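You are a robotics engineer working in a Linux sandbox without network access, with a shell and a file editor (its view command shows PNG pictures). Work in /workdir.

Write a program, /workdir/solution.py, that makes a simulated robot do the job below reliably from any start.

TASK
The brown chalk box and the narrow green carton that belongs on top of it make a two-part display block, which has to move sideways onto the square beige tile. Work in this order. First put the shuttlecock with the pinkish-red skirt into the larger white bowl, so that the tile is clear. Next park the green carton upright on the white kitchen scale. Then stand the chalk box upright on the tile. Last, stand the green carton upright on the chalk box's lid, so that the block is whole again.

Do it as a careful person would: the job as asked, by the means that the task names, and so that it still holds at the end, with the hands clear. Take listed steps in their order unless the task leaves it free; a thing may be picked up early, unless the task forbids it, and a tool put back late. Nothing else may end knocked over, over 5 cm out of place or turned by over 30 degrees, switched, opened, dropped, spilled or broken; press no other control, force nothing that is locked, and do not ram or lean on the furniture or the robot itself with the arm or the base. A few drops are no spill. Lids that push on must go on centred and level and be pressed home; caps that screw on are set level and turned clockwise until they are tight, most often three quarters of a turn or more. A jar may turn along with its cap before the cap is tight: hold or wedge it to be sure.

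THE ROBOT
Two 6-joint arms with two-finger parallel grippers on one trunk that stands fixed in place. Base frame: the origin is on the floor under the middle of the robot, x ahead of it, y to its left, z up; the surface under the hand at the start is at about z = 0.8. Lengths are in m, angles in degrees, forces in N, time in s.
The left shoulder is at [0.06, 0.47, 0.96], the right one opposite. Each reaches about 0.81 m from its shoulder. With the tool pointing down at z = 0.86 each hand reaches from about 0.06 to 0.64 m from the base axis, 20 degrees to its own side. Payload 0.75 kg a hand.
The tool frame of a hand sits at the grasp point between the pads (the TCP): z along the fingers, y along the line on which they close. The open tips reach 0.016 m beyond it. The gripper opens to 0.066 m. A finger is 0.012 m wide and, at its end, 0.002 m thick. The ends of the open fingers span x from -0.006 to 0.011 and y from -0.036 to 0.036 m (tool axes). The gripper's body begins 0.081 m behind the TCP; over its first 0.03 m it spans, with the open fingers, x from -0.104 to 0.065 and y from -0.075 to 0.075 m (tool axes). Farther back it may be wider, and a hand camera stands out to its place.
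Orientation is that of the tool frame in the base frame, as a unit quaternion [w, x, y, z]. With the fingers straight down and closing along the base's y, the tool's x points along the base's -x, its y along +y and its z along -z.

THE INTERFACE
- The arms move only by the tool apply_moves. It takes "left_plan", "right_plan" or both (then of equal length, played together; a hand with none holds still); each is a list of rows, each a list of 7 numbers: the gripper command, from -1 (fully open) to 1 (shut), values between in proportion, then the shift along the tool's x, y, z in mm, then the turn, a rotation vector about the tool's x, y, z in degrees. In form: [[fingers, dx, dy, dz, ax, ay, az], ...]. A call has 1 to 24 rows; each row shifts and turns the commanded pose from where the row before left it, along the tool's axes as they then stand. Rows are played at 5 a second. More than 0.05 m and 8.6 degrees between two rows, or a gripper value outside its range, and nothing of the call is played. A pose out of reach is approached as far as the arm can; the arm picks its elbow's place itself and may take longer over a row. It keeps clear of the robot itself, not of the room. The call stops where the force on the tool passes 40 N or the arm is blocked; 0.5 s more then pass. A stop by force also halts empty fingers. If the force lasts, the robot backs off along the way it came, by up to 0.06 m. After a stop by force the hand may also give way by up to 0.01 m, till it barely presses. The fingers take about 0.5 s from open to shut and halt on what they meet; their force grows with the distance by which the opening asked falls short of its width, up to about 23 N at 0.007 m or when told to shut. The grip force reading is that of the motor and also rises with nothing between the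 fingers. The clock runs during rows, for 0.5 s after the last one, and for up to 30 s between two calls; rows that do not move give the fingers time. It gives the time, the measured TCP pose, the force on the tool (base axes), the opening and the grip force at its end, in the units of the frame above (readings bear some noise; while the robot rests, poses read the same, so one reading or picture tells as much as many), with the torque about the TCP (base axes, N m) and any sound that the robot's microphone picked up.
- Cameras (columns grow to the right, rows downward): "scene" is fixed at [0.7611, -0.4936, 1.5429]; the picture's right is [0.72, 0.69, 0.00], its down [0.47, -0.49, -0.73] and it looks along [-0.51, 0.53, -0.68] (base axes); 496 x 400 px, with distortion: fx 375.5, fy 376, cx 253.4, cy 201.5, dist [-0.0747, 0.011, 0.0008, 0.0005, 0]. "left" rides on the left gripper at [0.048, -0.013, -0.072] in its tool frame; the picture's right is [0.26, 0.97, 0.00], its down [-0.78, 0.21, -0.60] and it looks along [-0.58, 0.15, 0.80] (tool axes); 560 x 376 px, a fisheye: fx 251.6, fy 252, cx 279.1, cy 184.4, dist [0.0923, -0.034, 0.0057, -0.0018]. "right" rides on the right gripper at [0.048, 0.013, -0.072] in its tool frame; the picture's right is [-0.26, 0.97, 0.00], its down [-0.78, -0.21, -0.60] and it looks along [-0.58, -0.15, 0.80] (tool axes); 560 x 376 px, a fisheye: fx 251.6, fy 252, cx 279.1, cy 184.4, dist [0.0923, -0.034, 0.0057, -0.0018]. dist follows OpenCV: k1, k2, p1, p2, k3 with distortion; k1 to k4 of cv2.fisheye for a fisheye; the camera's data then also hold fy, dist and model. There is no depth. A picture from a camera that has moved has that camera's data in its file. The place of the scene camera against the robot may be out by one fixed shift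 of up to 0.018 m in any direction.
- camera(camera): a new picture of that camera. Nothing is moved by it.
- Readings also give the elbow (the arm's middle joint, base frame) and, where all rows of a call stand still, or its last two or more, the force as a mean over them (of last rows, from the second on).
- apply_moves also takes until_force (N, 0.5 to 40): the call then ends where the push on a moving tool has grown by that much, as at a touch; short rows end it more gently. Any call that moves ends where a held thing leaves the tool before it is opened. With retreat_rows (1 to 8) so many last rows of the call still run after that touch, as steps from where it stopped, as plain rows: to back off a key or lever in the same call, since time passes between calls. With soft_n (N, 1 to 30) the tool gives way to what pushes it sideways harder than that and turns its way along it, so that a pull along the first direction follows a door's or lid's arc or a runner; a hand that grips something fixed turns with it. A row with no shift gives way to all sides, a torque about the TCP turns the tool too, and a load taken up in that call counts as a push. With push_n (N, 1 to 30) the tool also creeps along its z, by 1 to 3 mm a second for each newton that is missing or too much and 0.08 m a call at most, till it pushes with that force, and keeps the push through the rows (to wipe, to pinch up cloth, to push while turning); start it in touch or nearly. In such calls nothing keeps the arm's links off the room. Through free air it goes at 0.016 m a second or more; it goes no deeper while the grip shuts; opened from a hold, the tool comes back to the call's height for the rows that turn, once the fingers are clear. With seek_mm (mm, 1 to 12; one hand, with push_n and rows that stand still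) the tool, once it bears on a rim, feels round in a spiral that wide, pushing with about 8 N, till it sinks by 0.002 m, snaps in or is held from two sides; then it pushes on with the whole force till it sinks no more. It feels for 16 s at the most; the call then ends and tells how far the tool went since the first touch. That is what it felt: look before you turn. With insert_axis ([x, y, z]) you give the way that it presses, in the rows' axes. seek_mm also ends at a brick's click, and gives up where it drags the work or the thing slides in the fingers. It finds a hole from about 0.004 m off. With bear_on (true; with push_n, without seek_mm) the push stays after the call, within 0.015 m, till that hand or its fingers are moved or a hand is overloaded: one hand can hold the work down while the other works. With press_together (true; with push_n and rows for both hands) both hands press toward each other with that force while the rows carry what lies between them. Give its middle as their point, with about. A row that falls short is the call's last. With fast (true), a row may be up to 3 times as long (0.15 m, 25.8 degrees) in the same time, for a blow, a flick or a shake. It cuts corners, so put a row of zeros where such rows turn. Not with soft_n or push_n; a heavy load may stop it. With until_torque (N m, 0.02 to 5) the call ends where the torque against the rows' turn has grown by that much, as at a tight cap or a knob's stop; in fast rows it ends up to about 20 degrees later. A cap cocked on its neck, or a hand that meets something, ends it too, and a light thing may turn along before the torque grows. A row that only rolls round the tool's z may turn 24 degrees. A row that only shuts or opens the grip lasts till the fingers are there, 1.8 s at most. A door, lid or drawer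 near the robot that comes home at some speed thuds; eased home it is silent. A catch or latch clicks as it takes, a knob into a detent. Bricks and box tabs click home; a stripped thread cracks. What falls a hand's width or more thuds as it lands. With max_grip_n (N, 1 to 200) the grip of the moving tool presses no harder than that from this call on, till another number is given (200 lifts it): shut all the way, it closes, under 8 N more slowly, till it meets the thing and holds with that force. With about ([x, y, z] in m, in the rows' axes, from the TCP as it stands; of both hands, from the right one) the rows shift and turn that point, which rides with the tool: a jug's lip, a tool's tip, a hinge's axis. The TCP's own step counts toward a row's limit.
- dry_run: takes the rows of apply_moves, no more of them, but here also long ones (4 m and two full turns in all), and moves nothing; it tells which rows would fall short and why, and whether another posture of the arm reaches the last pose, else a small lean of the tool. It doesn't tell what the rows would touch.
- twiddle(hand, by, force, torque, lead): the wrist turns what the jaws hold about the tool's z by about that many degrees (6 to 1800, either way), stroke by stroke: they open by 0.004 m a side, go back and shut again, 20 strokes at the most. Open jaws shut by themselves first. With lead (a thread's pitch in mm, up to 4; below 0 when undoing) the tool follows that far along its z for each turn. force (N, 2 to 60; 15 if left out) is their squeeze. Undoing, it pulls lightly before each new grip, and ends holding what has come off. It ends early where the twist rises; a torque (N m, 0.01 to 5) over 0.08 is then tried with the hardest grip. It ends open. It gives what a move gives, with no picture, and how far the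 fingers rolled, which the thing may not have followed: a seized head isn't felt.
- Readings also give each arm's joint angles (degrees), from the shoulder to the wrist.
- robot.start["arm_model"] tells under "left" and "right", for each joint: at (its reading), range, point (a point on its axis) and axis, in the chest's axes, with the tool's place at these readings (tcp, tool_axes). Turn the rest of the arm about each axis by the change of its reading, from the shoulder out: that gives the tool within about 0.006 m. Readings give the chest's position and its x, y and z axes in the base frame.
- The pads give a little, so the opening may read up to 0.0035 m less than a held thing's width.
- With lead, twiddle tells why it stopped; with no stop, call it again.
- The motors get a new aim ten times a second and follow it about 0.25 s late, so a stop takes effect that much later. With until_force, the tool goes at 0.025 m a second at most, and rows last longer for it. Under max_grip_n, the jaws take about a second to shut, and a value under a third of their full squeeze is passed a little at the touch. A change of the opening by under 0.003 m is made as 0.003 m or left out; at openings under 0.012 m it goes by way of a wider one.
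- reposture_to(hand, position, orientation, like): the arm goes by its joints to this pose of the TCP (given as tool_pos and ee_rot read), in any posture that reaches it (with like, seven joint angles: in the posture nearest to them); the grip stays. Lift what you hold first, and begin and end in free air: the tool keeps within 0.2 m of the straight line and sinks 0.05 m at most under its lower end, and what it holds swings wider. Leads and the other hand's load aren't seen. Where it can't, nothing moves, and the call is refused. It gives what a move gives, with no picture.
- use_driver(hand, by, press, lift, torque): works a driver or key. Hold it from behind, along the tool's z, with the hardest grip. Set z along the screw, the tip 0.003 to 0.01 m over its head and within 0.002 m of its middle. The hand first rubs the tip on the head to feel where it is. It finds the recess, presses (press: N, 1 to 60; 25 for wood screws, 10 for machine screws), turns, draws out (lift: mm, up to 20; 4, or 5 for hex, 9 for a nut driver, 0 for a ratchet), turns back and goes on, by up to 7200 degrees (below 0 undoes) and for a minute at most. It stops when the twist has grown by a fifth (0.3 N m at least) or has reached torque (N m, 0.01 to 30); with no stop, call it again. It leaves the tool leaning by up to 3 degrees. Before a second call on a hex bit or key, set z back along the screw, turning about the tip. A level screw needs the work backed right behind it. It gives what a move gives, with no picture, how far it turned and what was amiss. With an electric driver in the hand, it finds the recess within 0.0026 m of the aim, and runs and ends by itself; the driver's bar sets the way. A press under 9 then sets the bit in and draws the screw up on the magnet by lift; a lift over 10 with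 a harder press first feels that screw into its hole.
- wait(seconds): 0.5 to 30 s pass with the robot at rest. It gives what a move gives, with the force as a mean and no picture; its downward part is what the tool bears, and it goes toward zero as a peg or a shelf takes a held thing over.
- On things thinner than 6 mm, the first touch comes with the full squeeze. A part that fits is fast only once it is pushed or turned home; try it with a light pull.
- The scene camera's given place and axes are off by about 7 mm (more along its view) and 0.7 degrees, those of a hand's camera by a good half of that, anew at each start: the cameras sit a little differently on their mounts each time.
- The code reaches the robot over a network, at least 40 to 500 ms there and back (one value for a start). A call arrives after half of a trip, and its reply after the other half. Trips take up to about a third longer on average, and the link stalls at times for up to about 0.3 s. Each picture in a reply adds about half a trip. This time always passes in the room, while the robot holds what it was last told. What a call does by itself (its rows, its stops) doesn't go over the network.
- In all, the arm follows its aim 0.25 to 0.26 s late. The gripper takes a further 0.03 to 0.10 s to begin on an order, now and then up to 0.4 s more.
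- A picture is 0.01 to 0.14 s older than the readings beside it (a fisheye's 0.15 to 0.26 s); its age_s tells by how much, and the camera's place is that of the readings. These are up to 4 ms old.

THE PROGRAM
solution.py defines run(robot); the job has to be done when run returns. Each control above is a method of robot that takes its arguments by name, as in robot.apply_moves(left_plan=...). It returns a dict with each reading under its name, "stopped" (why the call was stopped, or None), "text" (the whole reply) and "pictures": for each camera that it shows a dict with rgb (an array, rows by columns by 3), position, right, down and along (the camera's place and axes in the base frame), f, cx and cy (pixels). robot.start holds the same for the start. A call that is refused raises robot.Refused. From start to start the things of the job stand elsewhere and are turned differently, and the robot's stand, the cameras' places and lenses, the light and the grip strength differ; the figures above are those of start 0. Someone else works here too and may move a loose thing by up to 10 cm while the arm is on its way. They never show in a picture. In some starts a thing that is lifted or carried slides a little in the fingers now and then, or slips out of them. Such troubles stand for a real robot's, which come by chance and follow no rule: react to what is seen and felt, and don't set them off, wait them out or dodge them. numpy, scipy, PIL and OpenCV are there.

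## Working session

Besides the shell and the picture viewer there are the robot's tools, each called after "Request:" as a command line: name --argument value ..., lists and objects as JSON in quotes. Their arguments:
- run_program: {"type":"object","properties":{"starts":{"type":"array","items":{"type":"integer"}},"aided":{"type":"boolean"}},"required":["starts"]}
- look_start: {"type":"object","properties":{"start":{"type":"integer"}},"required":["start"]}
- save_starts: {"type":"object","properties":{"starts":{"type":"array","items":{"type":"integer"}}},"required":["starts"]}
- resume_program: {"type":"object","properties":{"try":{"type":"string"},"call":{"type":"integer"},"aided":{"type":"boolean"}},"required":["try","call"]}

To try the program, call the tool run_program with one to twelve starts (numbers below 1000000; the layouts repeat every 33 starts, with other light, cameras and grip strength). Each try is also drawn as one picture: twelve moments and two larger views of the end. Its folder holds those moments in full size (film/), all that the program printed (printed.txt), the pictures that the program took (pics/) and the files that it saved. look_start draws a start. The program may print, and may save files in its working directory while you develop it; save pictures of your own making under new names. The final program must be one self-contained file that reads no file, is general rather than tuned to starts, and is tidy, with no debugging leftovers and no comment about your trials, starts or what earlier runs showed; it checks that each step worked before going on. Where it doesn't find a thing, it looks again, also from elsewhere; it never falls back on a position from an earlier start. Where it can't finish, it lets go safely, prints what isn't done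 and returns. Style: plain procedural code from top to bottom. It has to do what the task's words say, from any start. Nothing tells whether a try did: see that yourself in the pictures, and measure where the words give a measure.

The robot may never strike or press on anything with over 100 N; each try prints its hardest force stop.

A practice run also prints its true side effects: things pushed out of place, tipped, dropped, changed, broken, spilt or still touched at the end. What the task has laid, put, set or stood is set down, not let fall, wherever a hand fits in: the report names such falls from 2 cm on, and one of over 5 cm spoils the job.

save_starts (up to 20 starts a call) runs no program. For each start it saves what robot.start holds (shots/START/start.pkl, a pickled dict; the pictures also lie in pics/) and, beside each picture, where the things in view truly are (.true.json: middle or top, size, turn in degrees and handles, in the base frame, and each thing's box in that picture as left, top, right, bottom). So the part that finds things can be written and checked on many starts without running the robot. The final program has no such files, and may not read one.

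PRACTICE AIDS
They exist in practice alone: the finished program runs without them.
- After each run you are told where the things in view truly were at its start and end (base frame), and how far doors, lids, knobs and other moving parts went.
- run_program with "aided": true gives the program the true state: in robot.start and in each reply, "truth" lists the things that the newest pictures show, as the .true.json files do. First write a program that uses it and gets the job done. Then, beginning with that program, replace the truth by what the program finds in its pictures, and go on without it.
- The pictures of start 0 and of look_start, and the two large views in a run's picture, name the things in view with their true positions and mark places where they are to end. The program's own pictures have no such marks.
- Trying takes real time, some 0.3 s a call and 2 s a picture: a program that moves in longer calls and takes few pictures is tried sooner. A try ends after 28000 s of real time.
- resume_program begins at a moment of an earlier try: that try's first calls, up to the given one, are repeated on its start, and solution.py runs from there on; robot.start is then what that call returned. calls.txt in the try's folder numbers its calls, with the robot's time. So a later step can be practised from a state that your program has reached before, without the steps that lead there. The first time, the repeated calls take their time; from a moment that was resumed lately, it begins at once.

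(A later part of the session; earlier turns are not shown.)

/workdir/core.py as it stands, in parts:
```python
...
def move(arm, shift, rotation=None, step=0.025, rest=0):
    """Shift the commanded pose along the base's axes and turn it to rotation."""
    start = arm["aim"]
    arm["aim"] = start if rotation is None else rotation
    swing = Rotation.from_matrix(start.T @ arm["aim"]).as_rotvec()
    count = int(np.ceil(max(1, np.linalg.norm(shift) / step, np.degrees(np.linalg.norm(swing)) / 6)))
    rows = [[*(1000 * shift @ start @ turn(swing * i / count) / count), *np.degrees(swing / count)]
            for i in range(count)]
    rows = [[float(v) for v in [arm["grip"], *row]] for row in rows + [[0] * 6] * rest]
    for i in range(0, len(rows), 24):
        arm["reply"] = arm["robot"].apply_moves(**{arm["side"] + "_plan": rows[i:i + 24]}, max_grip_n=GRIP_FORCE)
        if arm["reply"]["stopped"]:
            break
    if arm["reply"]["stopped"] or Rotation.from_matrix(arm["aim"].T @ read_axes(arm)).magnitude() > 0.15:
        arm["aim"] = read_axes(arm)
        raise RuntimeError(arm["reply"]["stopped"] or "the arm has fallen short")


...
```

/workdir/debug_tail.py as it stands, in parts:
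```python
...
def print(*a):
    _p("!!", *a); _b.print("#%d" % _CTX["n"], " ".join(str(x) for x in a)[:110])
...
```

View /workdir/m248.png

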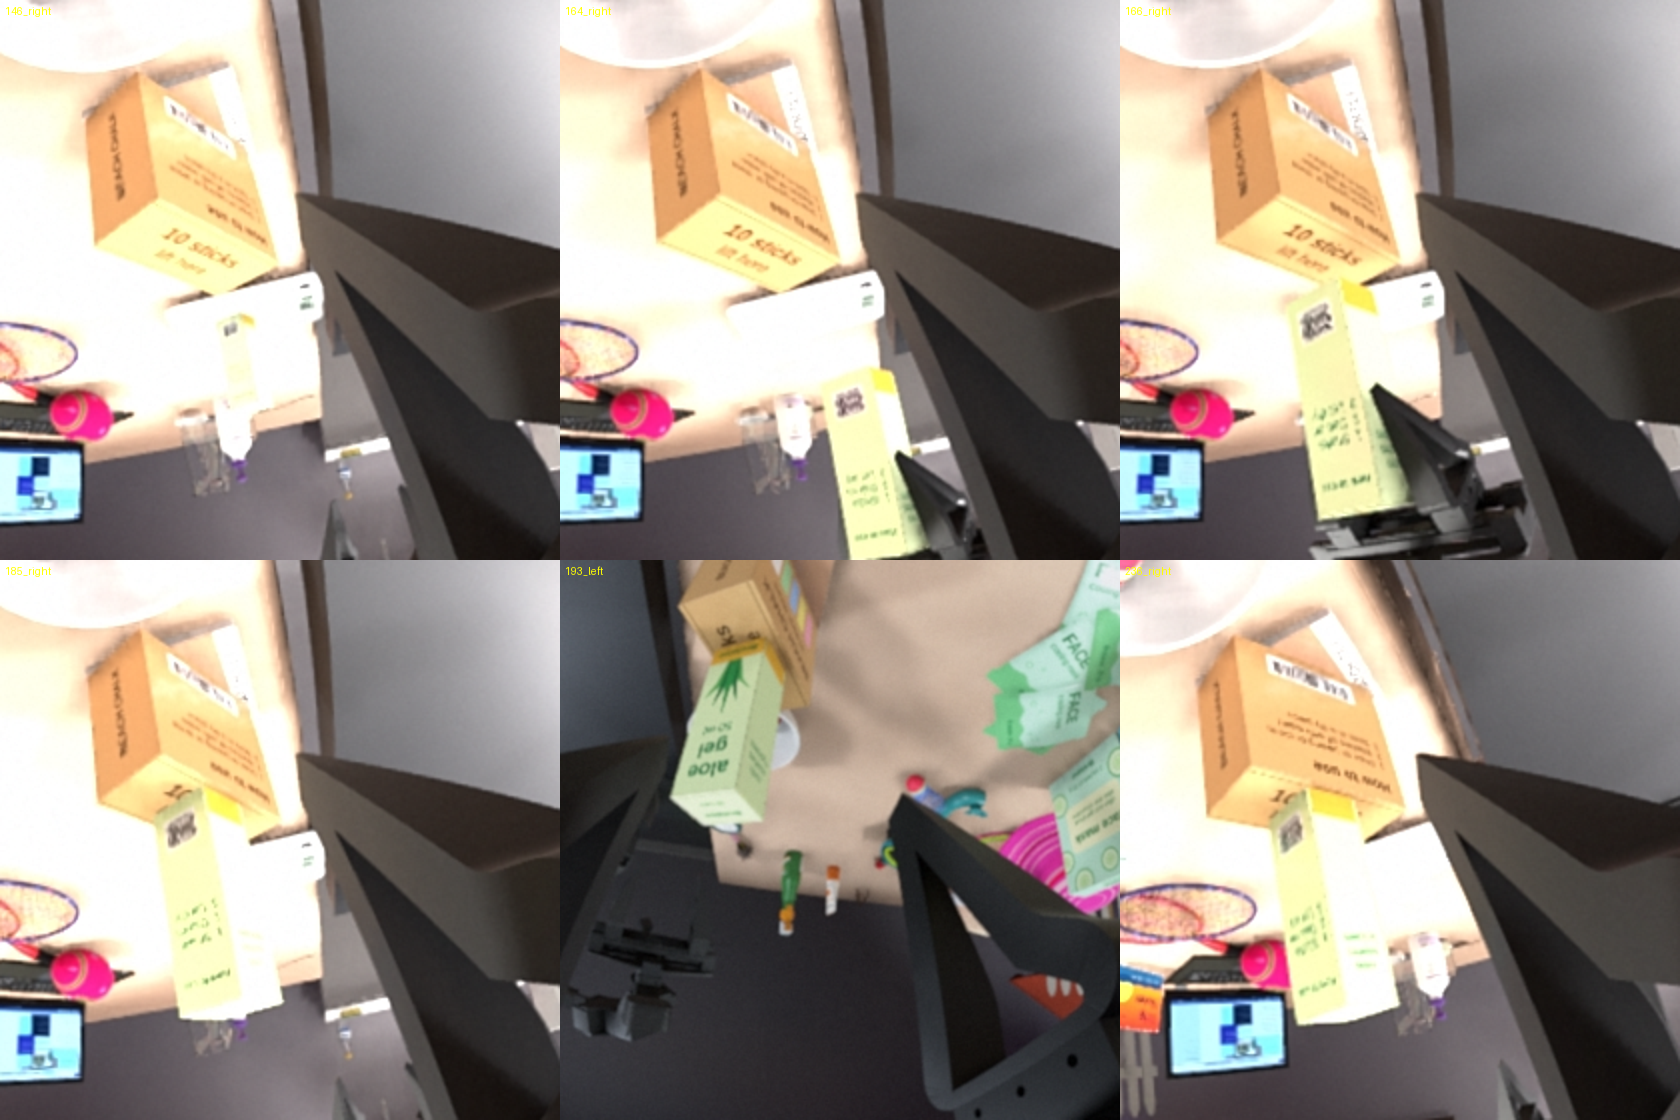

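Request:
run_program --starts '[252,253,254,255,256,257,258,259,260,261,262]'

```text
start 252: the program ran to its end; ended at 207 s after 150 calls; force stops 0; side effects: none; picture: runs/033_start252/film.png
truly, at the start (base frame, m): pink shuttlecock middle [0.311, -0.012, 0.831], turned -84.0 degrees; mixing bowl middle [0.451, -0.234, 0.834], turned 102.0 degrees; gel carton middle [0.365, 0.264, 0.986], turned -2.0 degrees; kitchen scale pan top [0.368, 0.4, 0.818], turned -90.0 degrees; chalk box middle [0.365, 0.264, 0.858], turned -2.0 degrees; swatch tile middle [0.35, 0.02, 0.806], turned -90.0 degrees; chalk box lid middle [0.365, 0.263, 0.918], turned to -0.0 degrees (shut 0.0, open 170.0); gel carton lid middle [0.365, 0.263, 1.055], turned to -0.0 degrees (shut 0.0, open 170.0); kitchen scale tare button middle [0.264, 0.345, 0.819], slid to -0.0 (shut 0.0, open 0.002); kitchen scale middle [0.35, 0.4, 0.809], turned -90.0 degrees; lid middle [0.305, -0.52, 0.848], turned -90.0 degrees; aloe gel jar middle [0.305, -0.52, 0.825], turned -90.0 degrees; makeup brush middle [0.32, -0.68, 0.816], turned -70.0 degrees; water mist bottle middle [0.48, -0.75, 0.912], turned -90.0 degrees
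truly, at the end (base frame, m): pink shuttlecock middle [0.455, -0.235, 0.838], turned -100.0 degrees; mixing bowl middle [0.451, -0.234, 0.834], turned 102.0 degrees; gel carton middle [0.357, 0.011, 0.998], turned -57.0 degrees; kitchen scale pan top [0.368, 0.4, 0.818], turned -90.0 degrees; chalk box middle [0.354, 0.012, 0.87], turned -56.0 degrees; swatch tile middle [0.35, 0.02, 0.806], turned -90.0 degrees; chalk box lid middle [0.353, 0.012, 0.93], turned to -0.0 degrees (shut 0.0, open 170.0); gel carton lid middle [0.357, 0.011, 1.067], turned to -0.0 degrees (shut 0.0, open 170.0); kitchen scale tare button middle [0.264, 0.345, 0.819], slid to -0.0 (shut 0.0, open 0.002); lid middle [0.305, -0.52, 0.848], turned -90.0 degrees; blue shuttlecock middle [0.655, -0.318, 0.821], turned 25.0 degrees; aloe gel jar middle [0.305, -0.52, 0.825], turned -90.0 degrees; kitchen scale middle [0.35, 0.4, 0.809], turned -90.0 degrees
truly, parts that move: chalk box lid turns from 0 (shut) to 170 (open) degrees: -0 at the start, -0 to -0 on the way, -0 at the end; gel carton lid turns from 0 (shut) to 170 (open) degrees: -0 at the start, -0 to -0 on the way, -0 at the end; kitchen scale tare button slides from 0 (shut) to 2 (open) mm: -0 at the start, -0 to -0 on the way, -0 at the end
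Done.

start 253: the program ran to its end; ended at 216 s after 153 calls; force stops 0; side effects: none; picture: runs/033_start253/film.png
truly, at the start (base frame, m): pink shuttlecock middle [0.361, -0.012, 0.831], turned -84.0 degrees; mixing bowl middle [0.478, -0.196, 0.834], turned 69.0 degrees; gel carton middle [0.356, 0.244, 0.986], turned 179.0 degrees; kitchen scale pan top [0.418, 0.4, 0.818], turned -90.0 degrees; chalk box middle [0.356, 0.244, 0.858], turned 179.0 degrees; swatch tile middle [0.4, 0.02, 0.806], turned -90.0 degrees; chalk box lid middle [0.356, 0.245, 0.918], turned to -0.0 degrees (shut 0.0, open 170.0); gel carton lid middle [0.356, 0.245, 1.055], turned to -0.0 degrees (shut 0.0, open 170.0); lid middle [0.355, -0.52, 0.848], turned -90.0 degrees; aloe gel jar middle [0.355, -0.52, 0.825], turned -90.0 degrees; kitchen scale tare button middle [0.314, 0.345, 0.819], slid to -0.0 (shut 0.0, open 0.002); kitchen scale middle [0.4, 0.4, 0.809], turned -90.0 degrees; makeup brush middle [0.37, -0.68, 0.816], turned -70.0 degrees
truly, at the end (base frame, m): pink shuttlecock middle [0.482, -0.195, 0.838], turned -137.0 degrees; mixing bowl middle [0.478, -0.196, 0.834], turned 69.0 degrees; gel carton middle [0.401, 0.014, 0.998], turned 122.0 degrees; kitchen scale pan top [0.418, 0.4, 0.818], turned -90.0 degrees; chalk box middle [0.4, 0.017, 0.87], turned 123.0 degrees; swatch tile middle [0.4, 0.019, 0.806], turned -90.0 degrees; chalk box lid middle [0.401, 0.017, 0.93], turned to -0.0 degrees (shut 0.0, open 170.0); gel carton lid middle [0.401, 0.014, 1.067], turned to -0.0 degrees (shut 0.0, open 170.0); kitchen scale tare button middle [0.314, 0.345, 0.819], slid to -0.0 (shut 0.0, open 0.002); lid middle [0.355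, -0.52, 0.848], turned -90.0 degrees; blue shuttlecock middle [0.705, -0.318, 0.821], turned 25.0 degrees; kitchen scale middle [0.4, 0.4, 0.809], turned -90.0 degrees; aloe gel jar middle [0.355, -0.52, 0.825], turned -90.0 degrees
truly, parts that move: chalk box lid turns from 0 (shut) to 170 (open) degrees: -0 at the start, -0 to -0 on the way, -0 at the end; gel carton lid turns from 0 (shut) to 170 (open) degrees: -0 at the start, -0 to 0.1 on the way, -0 at the end; kitchen scale tare button slides from 0 (shut) to 2 (open) mm: -0 at the start, -0 to -0 on the way, -0 at the end
Done.

start 254: the program ran to its end; ended at 212 s after 156 calls; force stops 0; side effects: none; picture: runs/033_start254/film.png
truly, at the start (base frame, m): pink shuttlecock middle [0.261, -0.062, 0.831], turned -84.0 degrees; mixing bowl middle [0.302, -0.239, 0.834], turned -75.0 degrees; gel carton middle [0.371, 0.092, 0.986], turned -171.0 degrees; kitchen scale pan top [0.318, 0.35, 0.818], turned -90.0 degrees; chalk box middle [0.371, 0.092, 0.858], turned -171.0 degrees; swatch tile middle [0.3, -0.03, 0.806], turned -90.0 degrees; chalk box lid middle [0.371, 0.092, 0.918], turned to -0.0 degrees (shut 0.0, open 170.0); gel carton lid middle [0.371, 0.093, 1.055], turned to -0.0 degrees (shut 0.0, open 170.0); kitchen scale tare button middle [0.214, 0.295, 0.819], slid to -0.0 (shut 0.0, open 0.002); kitchen scale middle [0.3, 0.35, 0.809], turned -90.0 degrees
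truly, at the end (base frame, m): pink shuttlecock middle [0.306, -0.237, 0.838], turned -116.0 degrees; mixing bowl middle [0.302, -0.239, 0.834], turned -75.0 degrees; gel carton middle [0.307, -0.035, 0.998], turned -156.0 degrees; kitchen scale pan top [0.318, 0.35, 0.818], turned -90.0 degrees; chalk box middle [0.301, -0.036, 0.87], turned 114.0 degrees; swatch tile middle [0.3, -0.03, 0.806], turned -90.0 degrees; chalk box lid middle [0.301, -0.035, 0.93], turned to -0.0 degrees (shut 0.0, open 170.0); gel carton lid middle [0.307, -0.035, 1.067], turned to -0.0 degrees (shut 0.0, open 170.0); kitchen scale tare button middle [0.214, 0.295, 0.819], slid to -0.0 (shut 0.0, open 0.002); lid middle [0.255, -0.57, 0.848], turned -90.0 degrees; kitchen scale middle [0.3, 0.35, 0.809], turned -90.0 degrees; blue shuttlecock middle [0.605, -0.368, 0.821], turned 25.0 degrees
truly, parts that move: chalk box lid turns from 0 (shut) to 170 (open) degrees: -0 at the start, -0 to -0 on the way, -0 at the end; gel carton lid turns from 0 (shut) to 170 (open) degrees: -0 at the start, -0 to -0 on the way, -0 at the end; kitchen scale tare button slides from 0 (shut) to 2 (open) mm: -0 at the start, -0 to -0 on the way, -0 at the end; after sun lotion pump bottle pump slides from 0 (shut) to 13 (open) mm: -0 at the start, -0 to -0 on the way, -0 at the end
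Done.

start 255: the program ran to its end; ended at 227 s after 155 calls; force stops 0; side effects: none; picture: runs/033_start255/film.png
truly, at the start (base frame, m): pink shuttlecock middle [0.261, -0.062, 0.831], turned -84.0 degrees; mixing bowl middle [0.421, -0.233, 0.834], turned 169.0 degrees; gel carton middle [0.42, 0.181, 0.986], turned 52.0 degrees; kitchen scale pan top [0.318, 0.35, 0.818], turned -90.0 degrees; chalk box middle [0.42, 0.181, 0.858], turned 52.0 degrees; swatch tile middle [0.3, -0.03, 0.806], turned -90.0 degrees; chalk box lid middle [0.42, 0.181, 0.918], turned to -0.0 degrees (shut 0.0, open 170.0); gel carton lid middle [0.42, 0.181, 1.055], turned to -0.0 degrees (shut 0.0, open 170.0); lid middle [0.255, -0.57, 0.848], turned -90.0 degrees; kitchen scale tare button middle [0.214, 0.295, 0.819], slid to -0.0 (shut 0.0, open 0.002); aloe gel jar middle [0.255, -0.57, 0.825], turned -90.0 degrees; kitchen scale middle [0.3, 0.35, 0.809], turned -90.0 degrees; makeup brush middle [0.27, -0.73, 0.816], turned -70.0 degrees
truly, at the end (base frame, m): pink shuttlecock middle [0.426, -0.232, 0.838], turned -129.0 degrees; mixing bowl middle [0.421, -0.233, 0.834], turned 169.0 degrees; gel carton middle [0.305, -0.032, 0.998], turned 26.0 degrees; kitchen scale pan top [0.318, 0.35, 0.818], turned -90.0 degrees; chalk box middle [0.301, -0.034, 0.87], turned -66.0 degrees; swatch tile middle [0.3, -0.03, 0.806], turned -90.0 degrees; chalk box lid middle [0.3, -0.034, 0.93], turned to -0.0 degrees (shut 0.0, open 170.0); gel carton lid middle [0.305, -0.032, 1.067], turned to -0.0 degrees (shut 0.0, open 170.0); kitchen scale tare button middle [0.214, 0.295, 0.819], slid to -0.0 (shut 0.0, open 0.002); lid middle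 [0.255, -0.57, 0.848], turned -90.0 degrees; kitchen scale middle [0.3, 0.35, 0.809], turned -90.0 degrees; aloe gel jar middle [0.255, -0.57, 0.825], turned -90.0 degrees; blue shuttlecock middle [0.605, -0.368, 0.821], turned 25.0 degrees
truly, parts that move: chalk box lid turns from 0 (shut) to 170 (open) degrees: -0 at the start, -0 to -0 on the way, -0 at the end; gel carton lid turns from 0 (shut) to 170 (open) degrees: -0 at the start, -0 to -0 on the way, -0 at the end; kitchen scale tare button slides from 0 (shut) to 2 (open) mm: -0 at the start, -0 to -0 on the way, -0 at the end; gel carton tuck flap turns from 0 (shut) to 80 (open) degrees: 0.1 at the start, 0.1 to 1.1 on the way, 1.1 at the end
Done.

start 256: the program ran to its end; ended at 204 s after 149 calls; force stops 0; side effects: none; picture: runs/033_start256/film.png
truly, at the start (base frame, m): pink shuttlecock middle [0.311, -0.062, 0.831], turned -84.0 degrees; mixing bowl middle [0.382, -0.253, 0.834], turned 40.0 degrees; gel carton middle [0.393, 0.199, 0.986], turned -14.0 degrees; kitchen scale pan top [0.368, 0.35, 0.818], turned -90.0 degrees; chalk box middle [0.393, 0.199, 0.858], turned -14.0 degrees; swatch tile middle [0.35, -0.03, 0.806], turned -90.0 degrees; chalk box lid middle [0.393, 0.199, 0.918], turned to -0.0 degrees (shut 0.0, open 170.0); gel carton lid middle [0.393, 0.199, 1.055], turned to -0.0 degrees (shut 0.0, open 170.0); kitchen scale tare button middle [0.264, 0.295, 0.819], slid to -0.0 (shut 0.0, open 0.002); lid middle [0.305, -0.57, 0.848], turned -90.0 degrees; aloe gel jar middle [0.305, -0.57, 0.825], turned -90.0 degrees; kitchen scale middle [0.35, 0.35, 0.809], turned -90.0 degrees; water mist bottle trigger middle [0.48, -0.769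, 0.98], turned to -0.0 degrees (shut 0.0, open 20.0)
truly, at the end (base frame, m): pink shuttlecock middle [0.383, -0.252, 0.838], turned -128.0 degrees; mixing bowl middle [0.382, -0.253, 0.834], turned 40.0 degrees; gel carton middle [0.354, -0.037, 0.998], turned -64.0 degrees; kitchen scale pan top [0.368, 0.35, 0.818], turned -90.0 degrees; chalk box middle [0.349, -0.036, 0.87], turned -62.0 degrees; swatch tile middle [0.35, -0.03, 0.806], turned -90.0 degrees; chalk box lid middle [0.349, -0.037, 0.93], turned to -0.0 degrees (shut 0.0, open 170.0); gel carton lid middle [0.353, -0.038, 1.067], turned to -0.0 degrees (shut 0.0, open 170.0); kitchen scale tare button middle [0.264, 0.295, 0.819], slid to -0.0 (shut 0.0, open 0.002); lid middle [0.305, -0.57, 0.848], turned -90.0 degrees; kitchen scale middle [0.35, 0.35, 0.809], turned -90.0 degrees; aloe gel jar middle [0.305, -0.57, 0.825], turned -90.0 degrees; blue shuttlecock middle [0.655, -0.368, 0.821], turned 25.0 degrees
truly, parts that move: chalk box lid turns from 0 (shut) to 170 (open) degrees: -0 at the start, -0 to -0 on the way, -0 at the end; gel carton lid turns from 0 (shut) to 170 (open) degrees: -0 at the start, -0 to -0 on the way, -0 at the end; kitchen scale tare button slides from 0 (shut) to 2 (open) mm: -0 at the start, -0 to -0 on the way, -0 at the end; water mist bottle trigger turns from 0 (shut) to 20 (open) degrees: -0 at the start, -0 to -0 on the way, -0 at the end
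Done.

start 257: the program ran to its end; ended at 253 s after 167 calls; force stops 0; side effects: none; picture: runs/033_start257/film.png
truly, at the start (base frame, m): pink shuttlecock middle [0.311, -0.062, 0.831], turned -84.0 degrees; mixing bowl middle [0.367, -0.288, 0.834], turned -172.0 degrees; gel carton middle [0.465, 0.092, 0.986], turned 83.0 degrees; kitchen scale pan top [0.368, 0.35, 0.818], turned -90.0 degrees; chalk box middle [0.465, 0.092, 0.858], turned 83.0 degrees; swatch tile middle [0.35, -0.03, 0.806], turned -90.0 degrees; chalk box lid middle [0.465, 0.092, 0.918], turned to -0.0 degrees (shut 0.0, open 170.0); gel carton lid middle [0.466, 0.092, 1.055], turned to -0.0 degrees (shut 0.0, open 170.0); kitchen scale tare button middle [0.264, 0.295, 0.819], slid to -0.0 (shut 0.0, open 0.002); kitchen scale middle [0.35, 0.35, 0.809], turned -90.0 degrees
truly, at the end (base frame, m): pink shuttlecock middle [0.371, -0.284, 0.838], turned -115.0 degrees; mixing bowl middle [0.367, -0.288, 0.834], turned -172.0 degrees; gel carton middle [0.356, -0.046, 0.998], turned 32.0 degrees; kitchen scale pan top [0.368, 0.35, 0.818], turned -90.0 degrees; chalk box middle [0.353, -0.041, 0.87], turned 122.0 degrees; swatch tile middle [0.35, -0.031, 0.806], turned -90.0 degrees; chalk box lid middle [0.354, -0.041, 0.93], turned to -0.0 degrees (shut 0.0, open 170.0); gel carton lid middle [0.356, -0.046, 1.067], turned to -0.0 degrees (shut 0.0, open 170.0); kitchen scale tare button middle [0.264, 0.295, 0.819], slid to -0.0 (shut 0.0, open 0.002); lid middle [0.305, -0.57, 0.848], turned -90.0 degrees; kitchen scale middle [0.35, 0.35, 0.809], turned -90.0 degrees; blue shuttlecock middle [0.655, -0.368, 0.821], turned 25.0 degrees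; aloe gel jar middle [0.305, -0.57, 0.825], turned -90.0 degrees
truly, parts that move: chalk box lid turns from 0 (shut) to 170 (open) degrees: -0 at the start, -0 to -0 on the way, -0 at the end; gel carton lid turns from 0 (shut) to 170 (open) degrees: -0 at the start, -0 to -0 on the way, -0 at the end; kitchen scale tare button slides from 0 (shut) to 2 (open) mm: -0 at the start, -0 to -0 on the way, -0 at the end
Done.

start 258: the program ran to its end; ended at 213 s after 161 calls; force stops 0; side effects: none; picture: runs/033_start258/film.png
truly, at the start (base frame, m): pink shuttlecock middle [0.311, -0.112, 0.831], turned -84.0 degrees; mixing bowl middle [0.445, -0.27, 0.834], turned 83.0 degrees; gel carton middle [0.373, 0.08, 0.986], turned 133.0 degrees; kitchen scale pan top [0.368, 0.3, 0.818], turned -90.0 degrees; chalk box middle [0.373, 0.08, 0.858], turned 133.0 degrees; swatch tile middle [0.35, -0.08, 0.806], turned -90.0 degrees; chalk box lid middle [0.373, 0.08, 0.918], turned to -0.0 degrees (shut 0.0, open 170.0); gel carton lid middle [0.373, 0.08, 1.055], turned to -0.0 degrees (shut 0.0, open 170.0); kitchen scale tare button middle [0.264, 0.245, 0.819], slid to -0.0 (shut 0.0, open 0.002); kitchen scale middle [0.35, 0.3, 0.809], turned -90.0 degrees
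truly, at the end (base frame, m): pink shuttlecock middle [0.451, -0.267, 0.838], turned -96.0 degrees; mixing bowl middle [0.445, -0.27, 0.834], turned 83.0 degrees; gel carton middle [0.354, -0.086, 0.998], turned 121.0 degrees; kitchen scale pan top [0.368, 0.3, 0.818], turned -90.0 degrees; chalk box middle [0.348, -0.086, 0.87], turned 119.0 degrees; swatch tile middle [0.35, -0.08, 0.806], turned -90.0 degrees; chalk box lid middle [0.349, -0.086, 0.93], turned to -0.0 degrees (shut 0.0, open 170.0); gel carton lid middle [0.354, -0.085, 1.067], turned to -0.0 degrees (shut 0.0, open 170.0); kitchen scale tare button middle [0.264, 0.245, 0.819], slid to -0.0 (shut 0.0, open 0.002); kitchen scale middle [0.35, 0.3, 0.809], turned -90.0 degrees; lid middle [0.305, -0.62, 0.848], turned -90.0 degrees; aloe gel jar middle [0.305, -0.62, 0.825], turned -90.0 degrees; blue shuttlecock middle [0.655, -0.418, 0.821], turned 25.0 degrees
truly, parts that move: chalk box lid turns from 0 (shut) to 170 (open) degrees: -0 at the start, -0 to -0 on the way, -0 at the end; gel carton lid turns from 0 (shut) to 170 (open) degrees: -0 at the start, -0 to -0 on the way, -0 at the end; kitchen scale tare button slides from 0 (shut) to 2 (open) mm: -0 at the start, -0 to -0 on the way, -0 at the end
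Done.

start 259: the program ran to its end; ended at 309 s after 199 calls; force stops 1, the hardest at 55 N; side effects: none; picture: runs/033_start259/film.png
truly, at the start (base frame, m): pink shuttlecock middle [0.361, -0.062, 0.831], turned -84.0 degrees; mixing bowl middle [0.483, -0.233, 0.834], turned -84.0 degrees; gel carton middle [0.44, 0.105, 0.986], turned 171.0 degrees; kitchen scale pan top [0.418, 0.35, 0.818], turned -90.0 degrees; chalk box middle [0.44, 0.105, 0.858], turned 171.0 degrees; swatch tile middle [0.4, -0.03, 0.806], turned -90.0 degrees; chalk box lid middle [0.44, 0.105, 0.918], turned to -0.0 degrees (shut 0.0, open 170.0); gel carton lid middle [0.44, 0.106, 1.055], turned to -0.0 degrees (shut 0.0, open 170.0); kitchen scale tare button middle [0.314, 0.295, 0.819], slid to -0.0 (shut 0.0, open 0.002); kitchen scale middle [0.4, 0.35, 0.809], turned -90.0 degrees
truly, at the end (base frame, m): pink shuttlecock middle [0.488, -0.231, 0.838], turned -102.0 degrees; mixing bowl middle [0.483, -0.233, 0.834], turned -84.0 degrees; gel carton middle [0.408, -0.044, 0.998], turned 128.0 degrees; kitchen scale pan top [0.418, 0.35, 0.818], turned -90.0 degrees; chalk box middle [0.404, -0.041, 0.87], turned 128.0 degrees; swatch tile middle [0.4, -0.031, 0.806], turned -90.0 degrees; chalk box lid middle [0.404, -0.041, 0.93], turned to -0.0 degrees (shut 0.0, open 170.0); gel carton lid middle [0.408, -0.044, 1.067], turned to -0.0 degrees (shut 0.0, open 170.0); kitchen scale tare button middle [0.314, 0.295, 0.819], slid to -0.0 (shut 0.0, open 0.002); blue shuttlecock middle [0.705, -0.368, 0.821], turned 25.0 degrees; lid middle [0.355, -0.57, 0.848], turned -90.0 degrees; kitchen scale middle [0.4, 0.35, 0.809], turned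 -90.0 degrees; aloe gel jar middle [0.355, -0.57, 0.825], turned -90.0 degrees
truly, parts that move: chalk box lid turns from 0 (shut) to 170 (open) degrees: -0 at the start, -0 to -0 on the way, -0 at the end; gel carton lid turns from 0 (shut) to 170 (open) degrees: -0 at the start, -0 to -0 on the way, -0 at the end; kitchen scale tare button slides from 0 (shut) to 2 (open) mm: -0 at the start, -0 to -0 on the way, -0 at the end
stand box on tile: stopped in row 6 (left hand): the force on the tool passed its limit at 55 N (the readings are from after the stop); the commanded pose is now the measured one
Done.

start 260: the program ran to its end; ended at 221 s after 153 calls; force stops 0; side effects: none; picture: runs/033_start260/film.png
truly, at the start (base frame, m): pink shuttlecock middle [0.311, -0.012, 0.831], turned -84.0 degrees; mixing bowl middle [0.478, -0.198, 0.834], turned 179.0 degrees; gel carton middle [0.482, 0.201, 0.986], turned 116.0 degrees; kitchen scale pan top [0.368, 0.4, 0.818], turned -90.0 degrees; chalk box middle [0.482, 0.201, 0.858], turned 116.0 degrees; swatch tile middle [0.35, 0.02, 0.806], turned -90.0 degrees; chalk box lid middle [0.482, 0.201, 0.918], turned to -0.0 degrees (shut 0.0, open 170.0); gel carton lid middle [0.482, 0.201, 1.055], turned to -0.0 degrees (shut 0.0, open 170.0); lid middle [0.305, -0.52, 0.848], turned -90.0 degrees; kitchen scale middle [0.35, 0.4, 0.809], turned -90.0 degrees; kitchen scale tare button middle [0.264, 0.345, 0.819], slid to -0.0 (shut 0.0, open 0.002); aloe gel jar middle [0.305, -0.52, 0.825], turned -90.0 degrees; water mist bottle trigger middle [0.48, -0.719, 0.98], turned to -0.0 degrees (shut 0.0, open 20.0); makeup brush middle [0.32, -0.68, 0.816], turned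 -70.0 degrees; water mist bottle middle [0.48, -0.75, 0.912], turned -90.0 degrees
truly, at the end (base frame, m): pink shuttlecock middle [0.483, -0.195, 0.838], turned -86.0 degrees; mixing bowl middle [0.478, -0.198, 0.834], turned 179.0 degrees; gel carton middle [0.353, 0.009, 0.998], turned 119.0 degrees; kitchen scale pan top [0.368, 0.4, 0.818], turned -90.0 degrees; chalk box middle [0.35, 0.011, 0.87], turned 121.0 degrees; swatch tile middle [0.35, 0.019, 0.806], turned -90.0 degrees; chalk box lid middle [0.35, 0.011, 0.93], turned to -0.0 degrees (shut 0.0, open 170.0); gel carton lid middle [0.353, 0.009, 1.067], turned to -0.0 degrees (shut 0.0, open 170.0); kitchen scale tare button middle [0.264, 0.345, 0.819], slid to -0.0 (shut 0.0, open 0.002); lid middle [0.305, -0.52, 0.848], turned -90.0 degrees; blue shuttlecock middle [0.655, -0.318, 0.821], turned 25.0 degrees; aloe gel jar middle [0.305, -0.52, 0.825], turned -90.0 degrees; kitchen scale middle [0.35, 0.4, 0.809], turned -90.0 degrees
truly, parts that move: chalk box lid turns from 0 (shut) to 170 (open) degrees: -0 at the start, -0 to -0 on the way, -0 at the end; gel carton lid turns from 0 (shut) to 170 (open) degrees: -0 at the start, -0 to -0 on the way, -0 at the end; kitchen scale tare button slides from 0 (shut) to 2 (open) mm: -0 at the start, -0 to -0 on the way, -0 at the end; water mist bottle trigger turns from 0 (shut) to 20 (open) degrees: -0 at the start, -0 to -0 on the way, -0 at the end
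Done.

start 261: the program ran to its end; ended at 229 s after 155 calls; force stops 0; side effects: none; picture: runs/033_start261/film.png
truly, at the start (base frame, m): pink shuttlecock middle [0.311, -0.062, 0.831], turned -84.0 degrees; mixing bowl middle [0.406, -0.196, 0.834], turned 91.0 degrees; gel carton middle [0.375, 0.162, 0.986], turned -123.0 degrees; kitchen scale pan top [0.368, 0.35, 0.818], turned -90.0 degrees; chalk box middle [0.375, 0.162, 0.858], turned -123.0 degrees; swatch tile middle [0.35, -0.03, 0.806], turned -90.0 degrees; chalk box lid middle [0.375, 0.162, 0.918], turned to -0.0 degrees (shut 0.0, open 170.0); gel carton lid middle [0.375, 0.162, 1.055], turned to -0.0 degrees (shut 0.0, open 170.0); kitchen scale tare button middle [0.264, 0.295, 0.819], slid to -0.0 (shut 0.0, open 0.002); lid middle [0.305, -0.57, 0.848], turned -90.0 degrees; kitchen scale middle [0.35, 0.35, 0.809], turned -90.0 degrees; aloe gel jar middle [0.305, -0.57, 0.825], turned -90.0 degrees; water mist bottle trigger middle [0.48, -0.769, 0.98], turned to -0.0 degrees (shut 0.0, open 20.0)
truly, at the end (base frame, m): pink shuttlecock middle [0.409, -0.193, 0.838], turned -90.0 degrees; mixing bowl middle [0.406, -0.196, 0.834], turned 91.0 degrees; gel carton middle [0.36, -0.033, 0.998], turned -153.0 degrees; kitchen scale pan top [0.368, 0.35, 0.818], turned -90.0 degrees; chalk box middle [0.355, -0.038, 0.87], turned -62.0 degrees; swatch tile middle [0.35, -0.031, 0.806], turned -90.0 degrees; chalk box lid middle [0.354, -0.038, 0.93], turned to -0.0 degrees (shut 0.0, open 170.0); gel carton lid middle [0.359, -0.032, 1.067], turned to -0.0 degrees (shut 0.0, open 170.0); kitchen scale tare button middle [0.264, 0.295, 0.819],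 slid to -0.0 (shut 0.0, open 0.002); kitchen scale middle [0.35, 0.35, 0.809], turned -90.0 degrees; lid middle [0.305, -0.57, 0.848], turned -90.0 degrees; aloe gel jar middle [0.305, -0.57, 0.825], turned -90.0 degrees; blue shuttlecock middle [0.655, -0.368, 0.821], turned 25.0 degrees
truly, parts that move: chalk box lid turns from 0 (shut) to 170 (open) degrees: -0 at the start, -0 to -0 on the way, -0 at the end; gel carton lid turns from 0 (shut) to 170 (open) degrees: -0 at the start, -0 to -0 on the way, -0 at the end; kitchen scale tare button slides from 0 (shut) to 2 (open) mm: -0 at the start, -0 to -0 on the way, -0 at the end; water mist bottle trigger turns from 0 (shut) to 20 (open) degrees: -0 at the start, -0 to -0 on the way, -0 at the end; gel carton tuck flap turns from 0 (shut) to 80 (open) degrees: 0.1 at the start, 0.1 to 1.1 on the way, 1.1 at the end
Done.

start 262: the program ran to its end; ended at 217 s after 157 calls; force stops 0; side effects: none; picture: runs/033_start262/film.png
truly, at the start (base frame, m): pink shuttlecock middle [0.311, -0.062, 0.831], turned -84.0 degrees; mixing bowl middle [0.329, -0.202, 0.834], turned -8.0 degrees; gel carton middle [0.331, 0.153, 0.986], turned 27.0 degrees; kitchen scale pan top [0.368, 0.35, 0.818], turned -90.0 degrees; chalk box middle [0.331, 0.153, 0.858], turned 27.0 degrees; swatch tile middle [0.35, -0.03, 0.806], turned -90.0 degrees; chalk box lid middle [0.331, 0.153, 0.918], turned to -0.0 degrees (shut 0.0, open 170.0); gel carton lid middle [0.331, 0.153, 1.055], turned to -0.0 degrees (shut 0.0, open 170.0); kitchen scale tare button middle [0.264, 0.295, 0.819], slid to -0.0 (shut 0.0, open 0.002); kitchen scale middle [0.35, 0.35, 0.809], turned -90.0 degrees
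truly, at the end (base frame, m): pink shuttlecock middle [0.334, -0.202, 0.838], turned -107.0 degrees; mixing bowl middle [0.329, -0.202, 0.834], turned -8.0 degrees; gel carton middle [0.35, -0.041, 0.998], turned 25.0 degrees; kitchen scale pan top [0.368, 0.35, 0.818], turned -90.0 degrees; chalk box middle [0.348, -0.04, 0.87], turned -62.0 degrees; swatch tile middle [0.35, -0.03, 0.806], turned -90.0 degrees; chalk box lid middle [0.348, -0.04, 0.93], turned to -0.0 degrees (shut 0.0, open 170.0); gel carton lid middle [0.35, -0.041, 1.067], turned to -0.0 degrees (shut 0.0, open 170.0); kitchen scale tare button middle [0.264, 0.295, 0.819], slid to -0.0 (shut 0.0, open 0.002); kitchen scale middle [0.35, 0.35, 0.809], turned -90.0 degrees; lid middle [0.305, -0.57, 0.848], turned -90.0 degrees; blue shuttlecock middle [0.655, -0.368, 0.821], turned 25.0 degrees
truly, parts that move: chalk box lid turns from 0 (shut) to 170 (open) degrees: -0 at the start, -0 to -0 on the way, -0 at the end; gel carton lid turns from 0 (shut) to 170 (open) degrees: -0 at the start, -0 to -0 on the way, -0 at the end; kitchen scale tare button slides from 0 (shut) to 2 (open) mm: -0 at the start, -0 to -0 on the way, -0 at the end; after sun lotion pump bottle pump slides from 0 (shut) to 13 (open) mm: -0 at the start, -0 to -0 on the way, -0 at the end
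Done.
```

```bash
cd /workdir && cut -c1-60 runs/033_start259/calls.txt | sed -n 78,165p | sed 's/apply_moves/mv/; s/camera/CAM/' | tr '\n' ';'; echo; ls runs/033_start259/pics | grep png | tail -32 | tr '\n' ' '; ls runs/033_start259/film
```

```text
78 120.3 s CAM;79 123.5 s mv;80 127.1 s mv;81 127.4 s CAM;82 129.7 s mv;83 130.0 s CAM;84 131.9 s mv;85 135.9 s mv;86 136.2 s CAM;87 138.9 s mv;88 139.2 s CAM;89 142.0 s mv;90 142.3 s CAM;91 144.4 s mv;92 144.7 s CAM;93 146.7 s mv;94 147.0 s CAM;95 149.2 s mv;96 149.5 s CAM;97 151.7 s mv;98 152.0 s CAM;99 153.8 s mv;100 154.8 s mv;101 156.2 s mv;102 158.2 s mv;103 159.8 s mv;104 161.2 s mv;105 164.4 s mv;106 165.4 s mv;107 168.0 s mv;108 169.4 s mv;109 169.7 s CAM;110 172.6 s mv;111 172.9 s CAM;112 175.7 s mv;113 175.9 s CAM;114 178.1 s mv;115 178.3 s CAM;116 180.8 s mv;117 181.1 s CAM;118 183.0 s mv;119 183.3 s CAM;120 185.4 s mv;121 185.7 s CAM;122 187.9 s mv;123 188.2 s CAM;124 190.4 s mv;125 191.8 s mv;126 193.0 s mv;127 194.8 s mv;128 196.6 s mv;129 198.4 s mv;130 199.8 s mv;131 201.2 s mv;132 203.7 s mv;133 204.0 s CAM;134 209.8 s mv;135 210.1 s CAM;136 214.2 s mv;137 215.2 s mv;138 216.2 s mv;139 217.2 s mv;140 218.2 s mv;141 219.2 s mv;142 220.3 s mv;143 221.3 s mv;144 222.3 s mv;145 223.3 s mv;146 224.3 s mv;147 225.3 s mv;148 226.3 s mv;149 227.3 s mv;150 228.3 s mv;151 229.4 s mv;152 230.4 s mv;153 231.4 s mv;154 232.4 s mv;155 233.8 s mv;156 236.4 s mv;157 240.6 s mv;158 243.0 s mv;159 243.3 s CAM;160 245.9 s mv;161 246.2 s CAM;162 250.6 s mv;163 250.9 s CAM;164 253.4 s mv;165 253.7 s CAM;
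046_left.png 060_left.png 063_left.png 065_left.png 097_left.png 101_right.png 103_right.png 107_left.png 109_left.png 111_left.png 114_left.png 116_left.png 118_left.png 120_left.png 133_right.png 136_left.png 138_left.png 140_left.png 143_left.png 145_left.png 147_left.png 149_left.png 161_right.png 163_right.png 190_right.png 192_right.png 194_left.png 197_left.png 199_left.png 210_right.png 212_right.png 234_right.png 00_0s.png
01_19s.png
02_44s.png
03_60s.png
04_81s.png
05_98s.png
06_127s.png
07_152s.png
08_181s.png
09_214s.png
10_268s.png
11_309s.png
```

View /workdir/runs/033_start259/film.png

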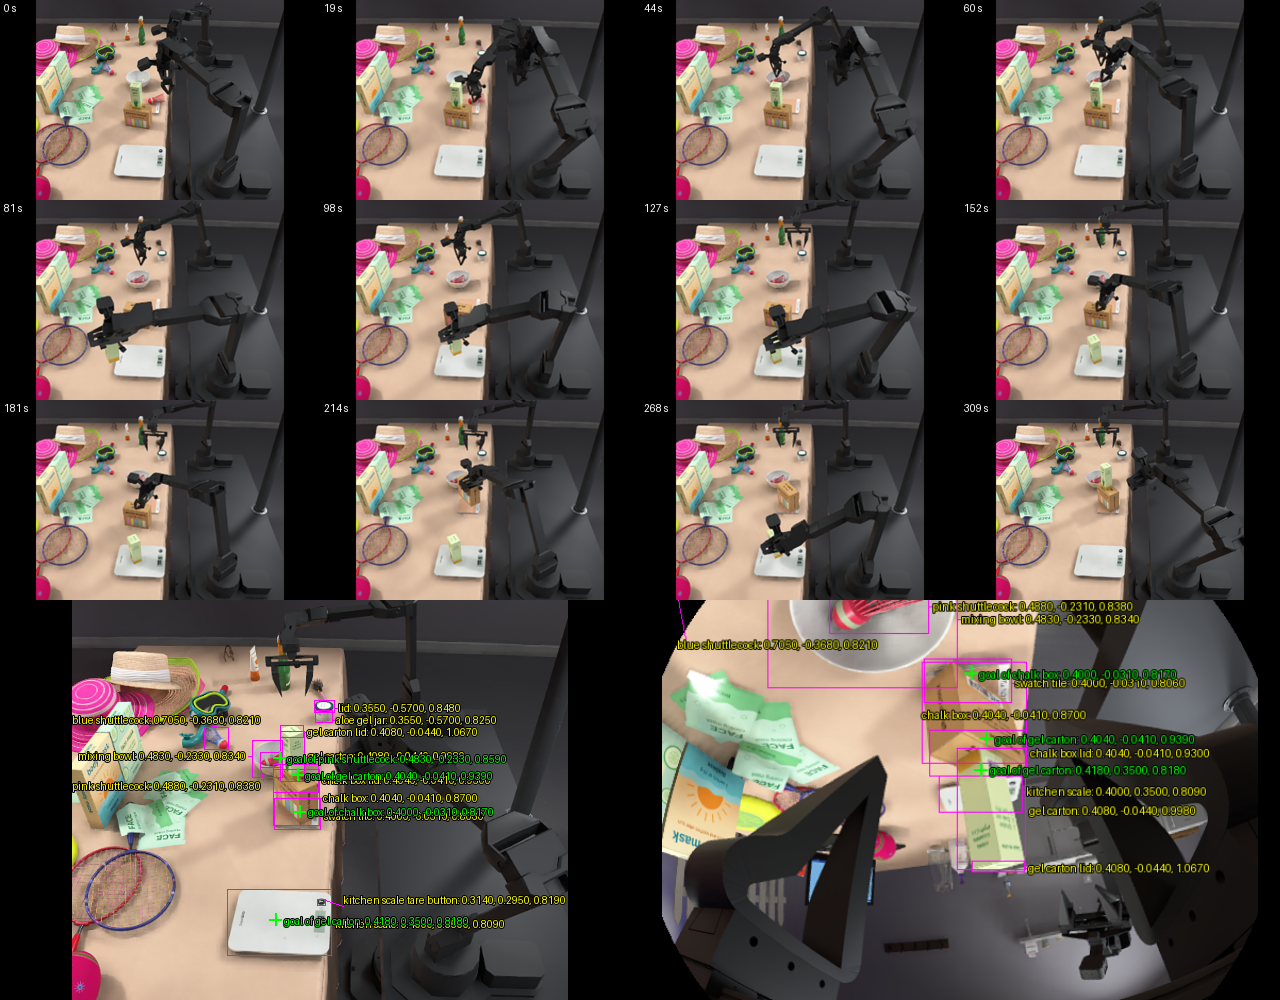

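```bash
cd /workdir && cat > probe6.py <<'EOF'
import numpy as np
from scipy.spatial.transform import Rotation
def show(robot,c):
    r=robot.camera(camera=c)
    print("   ", [(t["name"],t.get("centre"),t.get("yaw"),t.get("tilt"),t.get("now")) for t in r.get("truth") or [] if "chalk" in t["name"]])
def mv(robot, r, shift, n=1, grip=-1):
    R=Rotation.from_quat(np.roll(r["left_ee_rot"],-1)).as_matrix()
    r=robot.apply_moves(left_plan=[[grip,*map(float,1000*np.array(shift)@R/n),0,0,0]]*n)
    print(r["left_tool_pos"], r["left_wrist_force"], r["left_torque"], r["left_finger_gap"], r["stopped"])
    return r
def run(robot):
    r=robot.start
    print(r["left_tool_pos"], r["left_wrist_force"], r["left_torque"], r["left_finger_gap"])
    show(robot,"left"); show(robot,"right")
    for i in range(12):
        r=mv(robot,r,[0,0,-0.004])
        if r["stopped"] or r["left_wrist_force"][2]>22: break
    show(robot,"left"); show(robot,"right"); show(robot,"scene")
    r=mv(robot,r,[0,0,0.08],4)
EOF
cp probe6.py solution.py
```

```text
(no output)
```

Request:
resume_program --try "033_start259" --call 101 --aided true

```text
start 259: the program ran to its end; ended at 164 s after 10 calls; force stops 0; side effects: none; picture: runs/034_start259/film.png
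truly, at the start (base frame, m): pink shuttlecock middle [0.361, -0.062, 0.831], turned -84.0 degrees; mixing bowl middle [0.483, -0.233, 0.834], turned -84.0 degrees; gel carton middle [0.44, 0.105, 0.986], turned 171.0 degrees; kitchen scale pan top [0.418, 0.35, 0.818], turned -90.0 degrees; chalk box middle [0.44, 0.105, 0.858], turned 171.0 degrees; swatch tile middle [0.4, -0.03, 0.806], turned -90.0 degrees; chalk box lid middle [0.44, 0.105, 0.918], turned to -0.0 degrees (shut 0.0, open 170.0); gel carton lid middle [0.44, 0.106, 1.055], turned to -0.0 degrees (shut 0.0, open 170.0); kitchen scale tare button middle [0.314, 0.295, 0.819], slid to -0.0 (shut 0.0, open 0.002); kitchen scale middle [0.4, 0.35, 0.809], turned -90.0 degrees
truly, at the end (base frame, m): pink shuttlecock middle [0.488, -0.231, 0.838], turned -102.0 degrees; mixing bowl middle [0.483, -0.233, 0.834], turned -84.0 degrees; gel carton middle [0.423, 0.347, 0.886], turned 122.0 degrees; kitchen scale pan top [0.418, 0.35, 0.818], turned -90.0 degrees; chalk box middle [0.443, 0.102, 0.858], turned 169.0 degrees; swatch tile middle [0.4, -0.031, 0.806], turned -90.0 degrees; chalk box lid middle [0.443, 0.103, 0.918], turned to -0.0 degrees (shut 0.0, open 170.0); gel carton lid middle [0.424, 0.347, 0.955], turned to -0.0 degrees (shut 0.0, open 170.0); kitchen scale tare button middle [0.314, 0.295, 0.819], slid to -0.0 (shut 0.0, open 0.002); kitchen scale middle [0.4, 0.35, 0.809], turned -90.0 degrees; face mask sachet middle [0.77, 0.052, 0.802]; blue shuttlecock middle [0.705, -0.368, 0.821], turned 25.0 degrees; lid middle [0.355, -0.57, 0.848], turned -90.0 degrees; face mask sachet middle [0.762, -0.065, 0.804]; aloe gel jar middle [0.355, -0.57, 0.825], turned -90.0 degrees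; blue badminton racket middle [0.811, 0.184, 0.814], turned 110.0 degrees
truly, parts that move: chalk box lid turns from 0 (shut) to 170 (open) degrees: -0 at the start, -0 to -0 on the way, -0 at the end; gel carton lid turns from 0 (shut) to 170 (open) degrees: -0 at the start, -0 to -0 on the way, -0 at the end; kitchen scale tare button slides from 0 (shut) to 2 (open) mm: -0 at the start, -0 to -0 on the way, -0 at the end
[0.4395, 0.0999, 0.9389] [0.1, -1.5, 7.5] [0.3, 0.25, 0.25] 0.0658
    [('chalk box', [0.439, 0.104, 0.858], 170.0, 0, None), ('chalk box lid', [0.44, 0.105, 0.918], None, None, -0.0)]
    [('chalk box', [0.44, 0.104, 0.858], 170.0, 0, None), ('chalk box lid', [0.44, 0.105, 0.918], None, None, -0.0)]
[0.4404, 0.0994, 0.9386] [0.8, -1.3, 11.9] [0.43, 0.27, 0.33] 0.066 None
[0.4411, 0.0991, 0.9383] [-0.4, -3.9, 16.1] [0.64, 0.27, 0.48] 0.066 None
[0.4418, 0.0985, 0.9383] [-0.6, -2.1, 18.0] [0.74, 0.29, 0.48] 0.066 None
[0.4423, 0.0981, 0.938] [1.7, -6.2, 23.0] [0.88, 0.32, 0.5] 0.066 None
    [('chalk box', [0.442, 0.103, 0.858], 169.0, 0, None), ('chalk box lid', [0.442, 0.104, 0.918], None, None, -0.0)]
    [('chalk box', [0.442, 0.103, 0.858], 169.0, 0, None), ('chalk box lid', [0.443, 0.103, 0.918], None, None, -0.0)]
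    [('chalk box', [0.443, 0.103, 0.858], 169.0, 0, None), ('chalk box lid', [0.443, 0.103, 0.918], None, None, -0.0)]
[0.4406, 0.0996, 0.9742] [-0.5, 1.3, -9.4] [-0.18, -0.17, -0.12] 0.0658 None
```

```bash
cd /workdir && cp final_032.py solution.py && md5sum solution.py; ls runs/034_start259/pics | grep png
```

```text
615d3e897cd53fba7e3b91a422c9f759  solution.py
126_left.png
127_right.png
133_left.png
134_right.png
135_scene.png
```

```bash
cd /workdir && python3 -c "
from PIL import Image, ImageDraw
names=['033_start259/pics/118_left','033_start259/pics/120_left','034_start259/pics/126_left','033_start259/pics/147_left','033_start259/pics/149_left','034_start259/pics/127_right']
im=Image.new('RGB',(560*3,376*2))
for i,n in enumerate(names):
    p=Image.open(f'runs/{n}.png').convert('RGB')
    if 'right' in n: p=p.crop((220,100,444,250)).resize((560,376),Image.BICUBIC)
    ImageDraw.Draw(p).text((5,5),n,fill=(255,255,0))
    im.paste(p,(560*(i%3),376*(i//3)))
im.save('m259.png')
"; grep -h -B4 "thud" runs/031_start61/log.txt runs/031_start94/log.txt runs/031_start59/log.txt | grep "mv l" | cut -c1-90 | head -24
```

```text
 mv l #39 [16 -2 -16] -> [444 104 1077] F [-8 9 -3] g65.9 J [67 -26 72 43] N0 
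 mv l #40 [0 0 -8] -> [446 102 1072] F [-4 3 0] g65.9 J [68 -26 72 43] N0 
 mv l #41 [-1 2 -10] -> [445 102 1058] F [4 -7 8] g65.9 J [70 -26 70 44] N0 
 mv l #42 [-1 1 -55] -> [445 106 1007] F [1 -3 7] g65.9 J [80 -28 60 49] N0 
 mv l #93 [1 -1 -9] -> [438 105 938] F [2 -4 7] g65.9 J [89 -30 50 53] N0 
 mv l #94 [0 0 -8] -> [439 104 930] F [1 -3 7] g65.9 J [90 -31 48 54] N0 
 mv l #95 [0 1 -7] -> [438 105 923] F [1 -4 7] g65.9 J [91 -31 47 55] N0 
 mv l #96 [0 0 -46] -> [440 105 879] F [2 -4 7] g65.9 J [94 -35 42 61] N0 
 mv l #37 [2 -1 -9] -> [444 104 1080] F [4 -8 8] g66.0 J [72 -29 68 45] N0 
 mv l #38 [0 0 -11] -> [445 105 1068] F [4 -8 7] g66.0 J [74 -30 66 46] N0 
 mv l #39 [0 -1 -6] -> [446 105 1064] F [4 -4 7] g66.0 J [75 -30 65 47] N0 
 mv l #40 [-1 -1 -61] -> [446 103 1005] F [2 -3 6] g66.0 J [84 -33 56 54] N0 
 mv l #95 [2 -1 -9] -> [437 103 938] F [2 -4 7] g65.6 J [89 -31 50 54] N0 
 mv l #96 [1 1 -7] -> [438 103 932] F [1 -3 7] g65.6 J [90 -31 49 55] N0 
 mv l #97 [0 1 -8] -> [438 104 924] F [3 -4 6] g65.6 J [90 -32 48 55] N0 
 mv l #98 [0 1 -46] -> [438 104 877] F [3 -4 7] g65.6 J [94 -36 42 62] N0 
 mv l #35 [18 -1 -21] -> [466 92 1076] F [0 -1 6] g65.9 J [75 -37 59 57] N0 
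 mv l #36 [0 0 -8] -> [467 92 1067] F [0 -2 7] g65.9 J [76 -38 58 58] N0 
 mv l #37 [0 1 -7] -> [467 92 1060] F [1 -3 6] g65.9 J [77 -38 56 59] N0 
 mv l #38 [-1 0 -59] -> [467 93 1002] F [0 -3 6] g65.9 J [86 -44 49 68] N0 
 mv l #95 [1 -1 -20] -> [468 98 939] F [3 -1 5] g65.9 J [77 47 63 -89] N0 
 mv l #96 [-2 1 -12] -> [467 99 928] F [3 0 6] g65.9 J [79 48 62 -91] N0 
 mv l #97 [-1 0 -8] -> [466 100 919] F [3 0 6] g65.9 J [80 48 61 -92] N0 
 mv l #98 [0 -1 -45] -> [467 98 875] F [2 0 7] g65.9 J [82 51 57 -98] N0 
```

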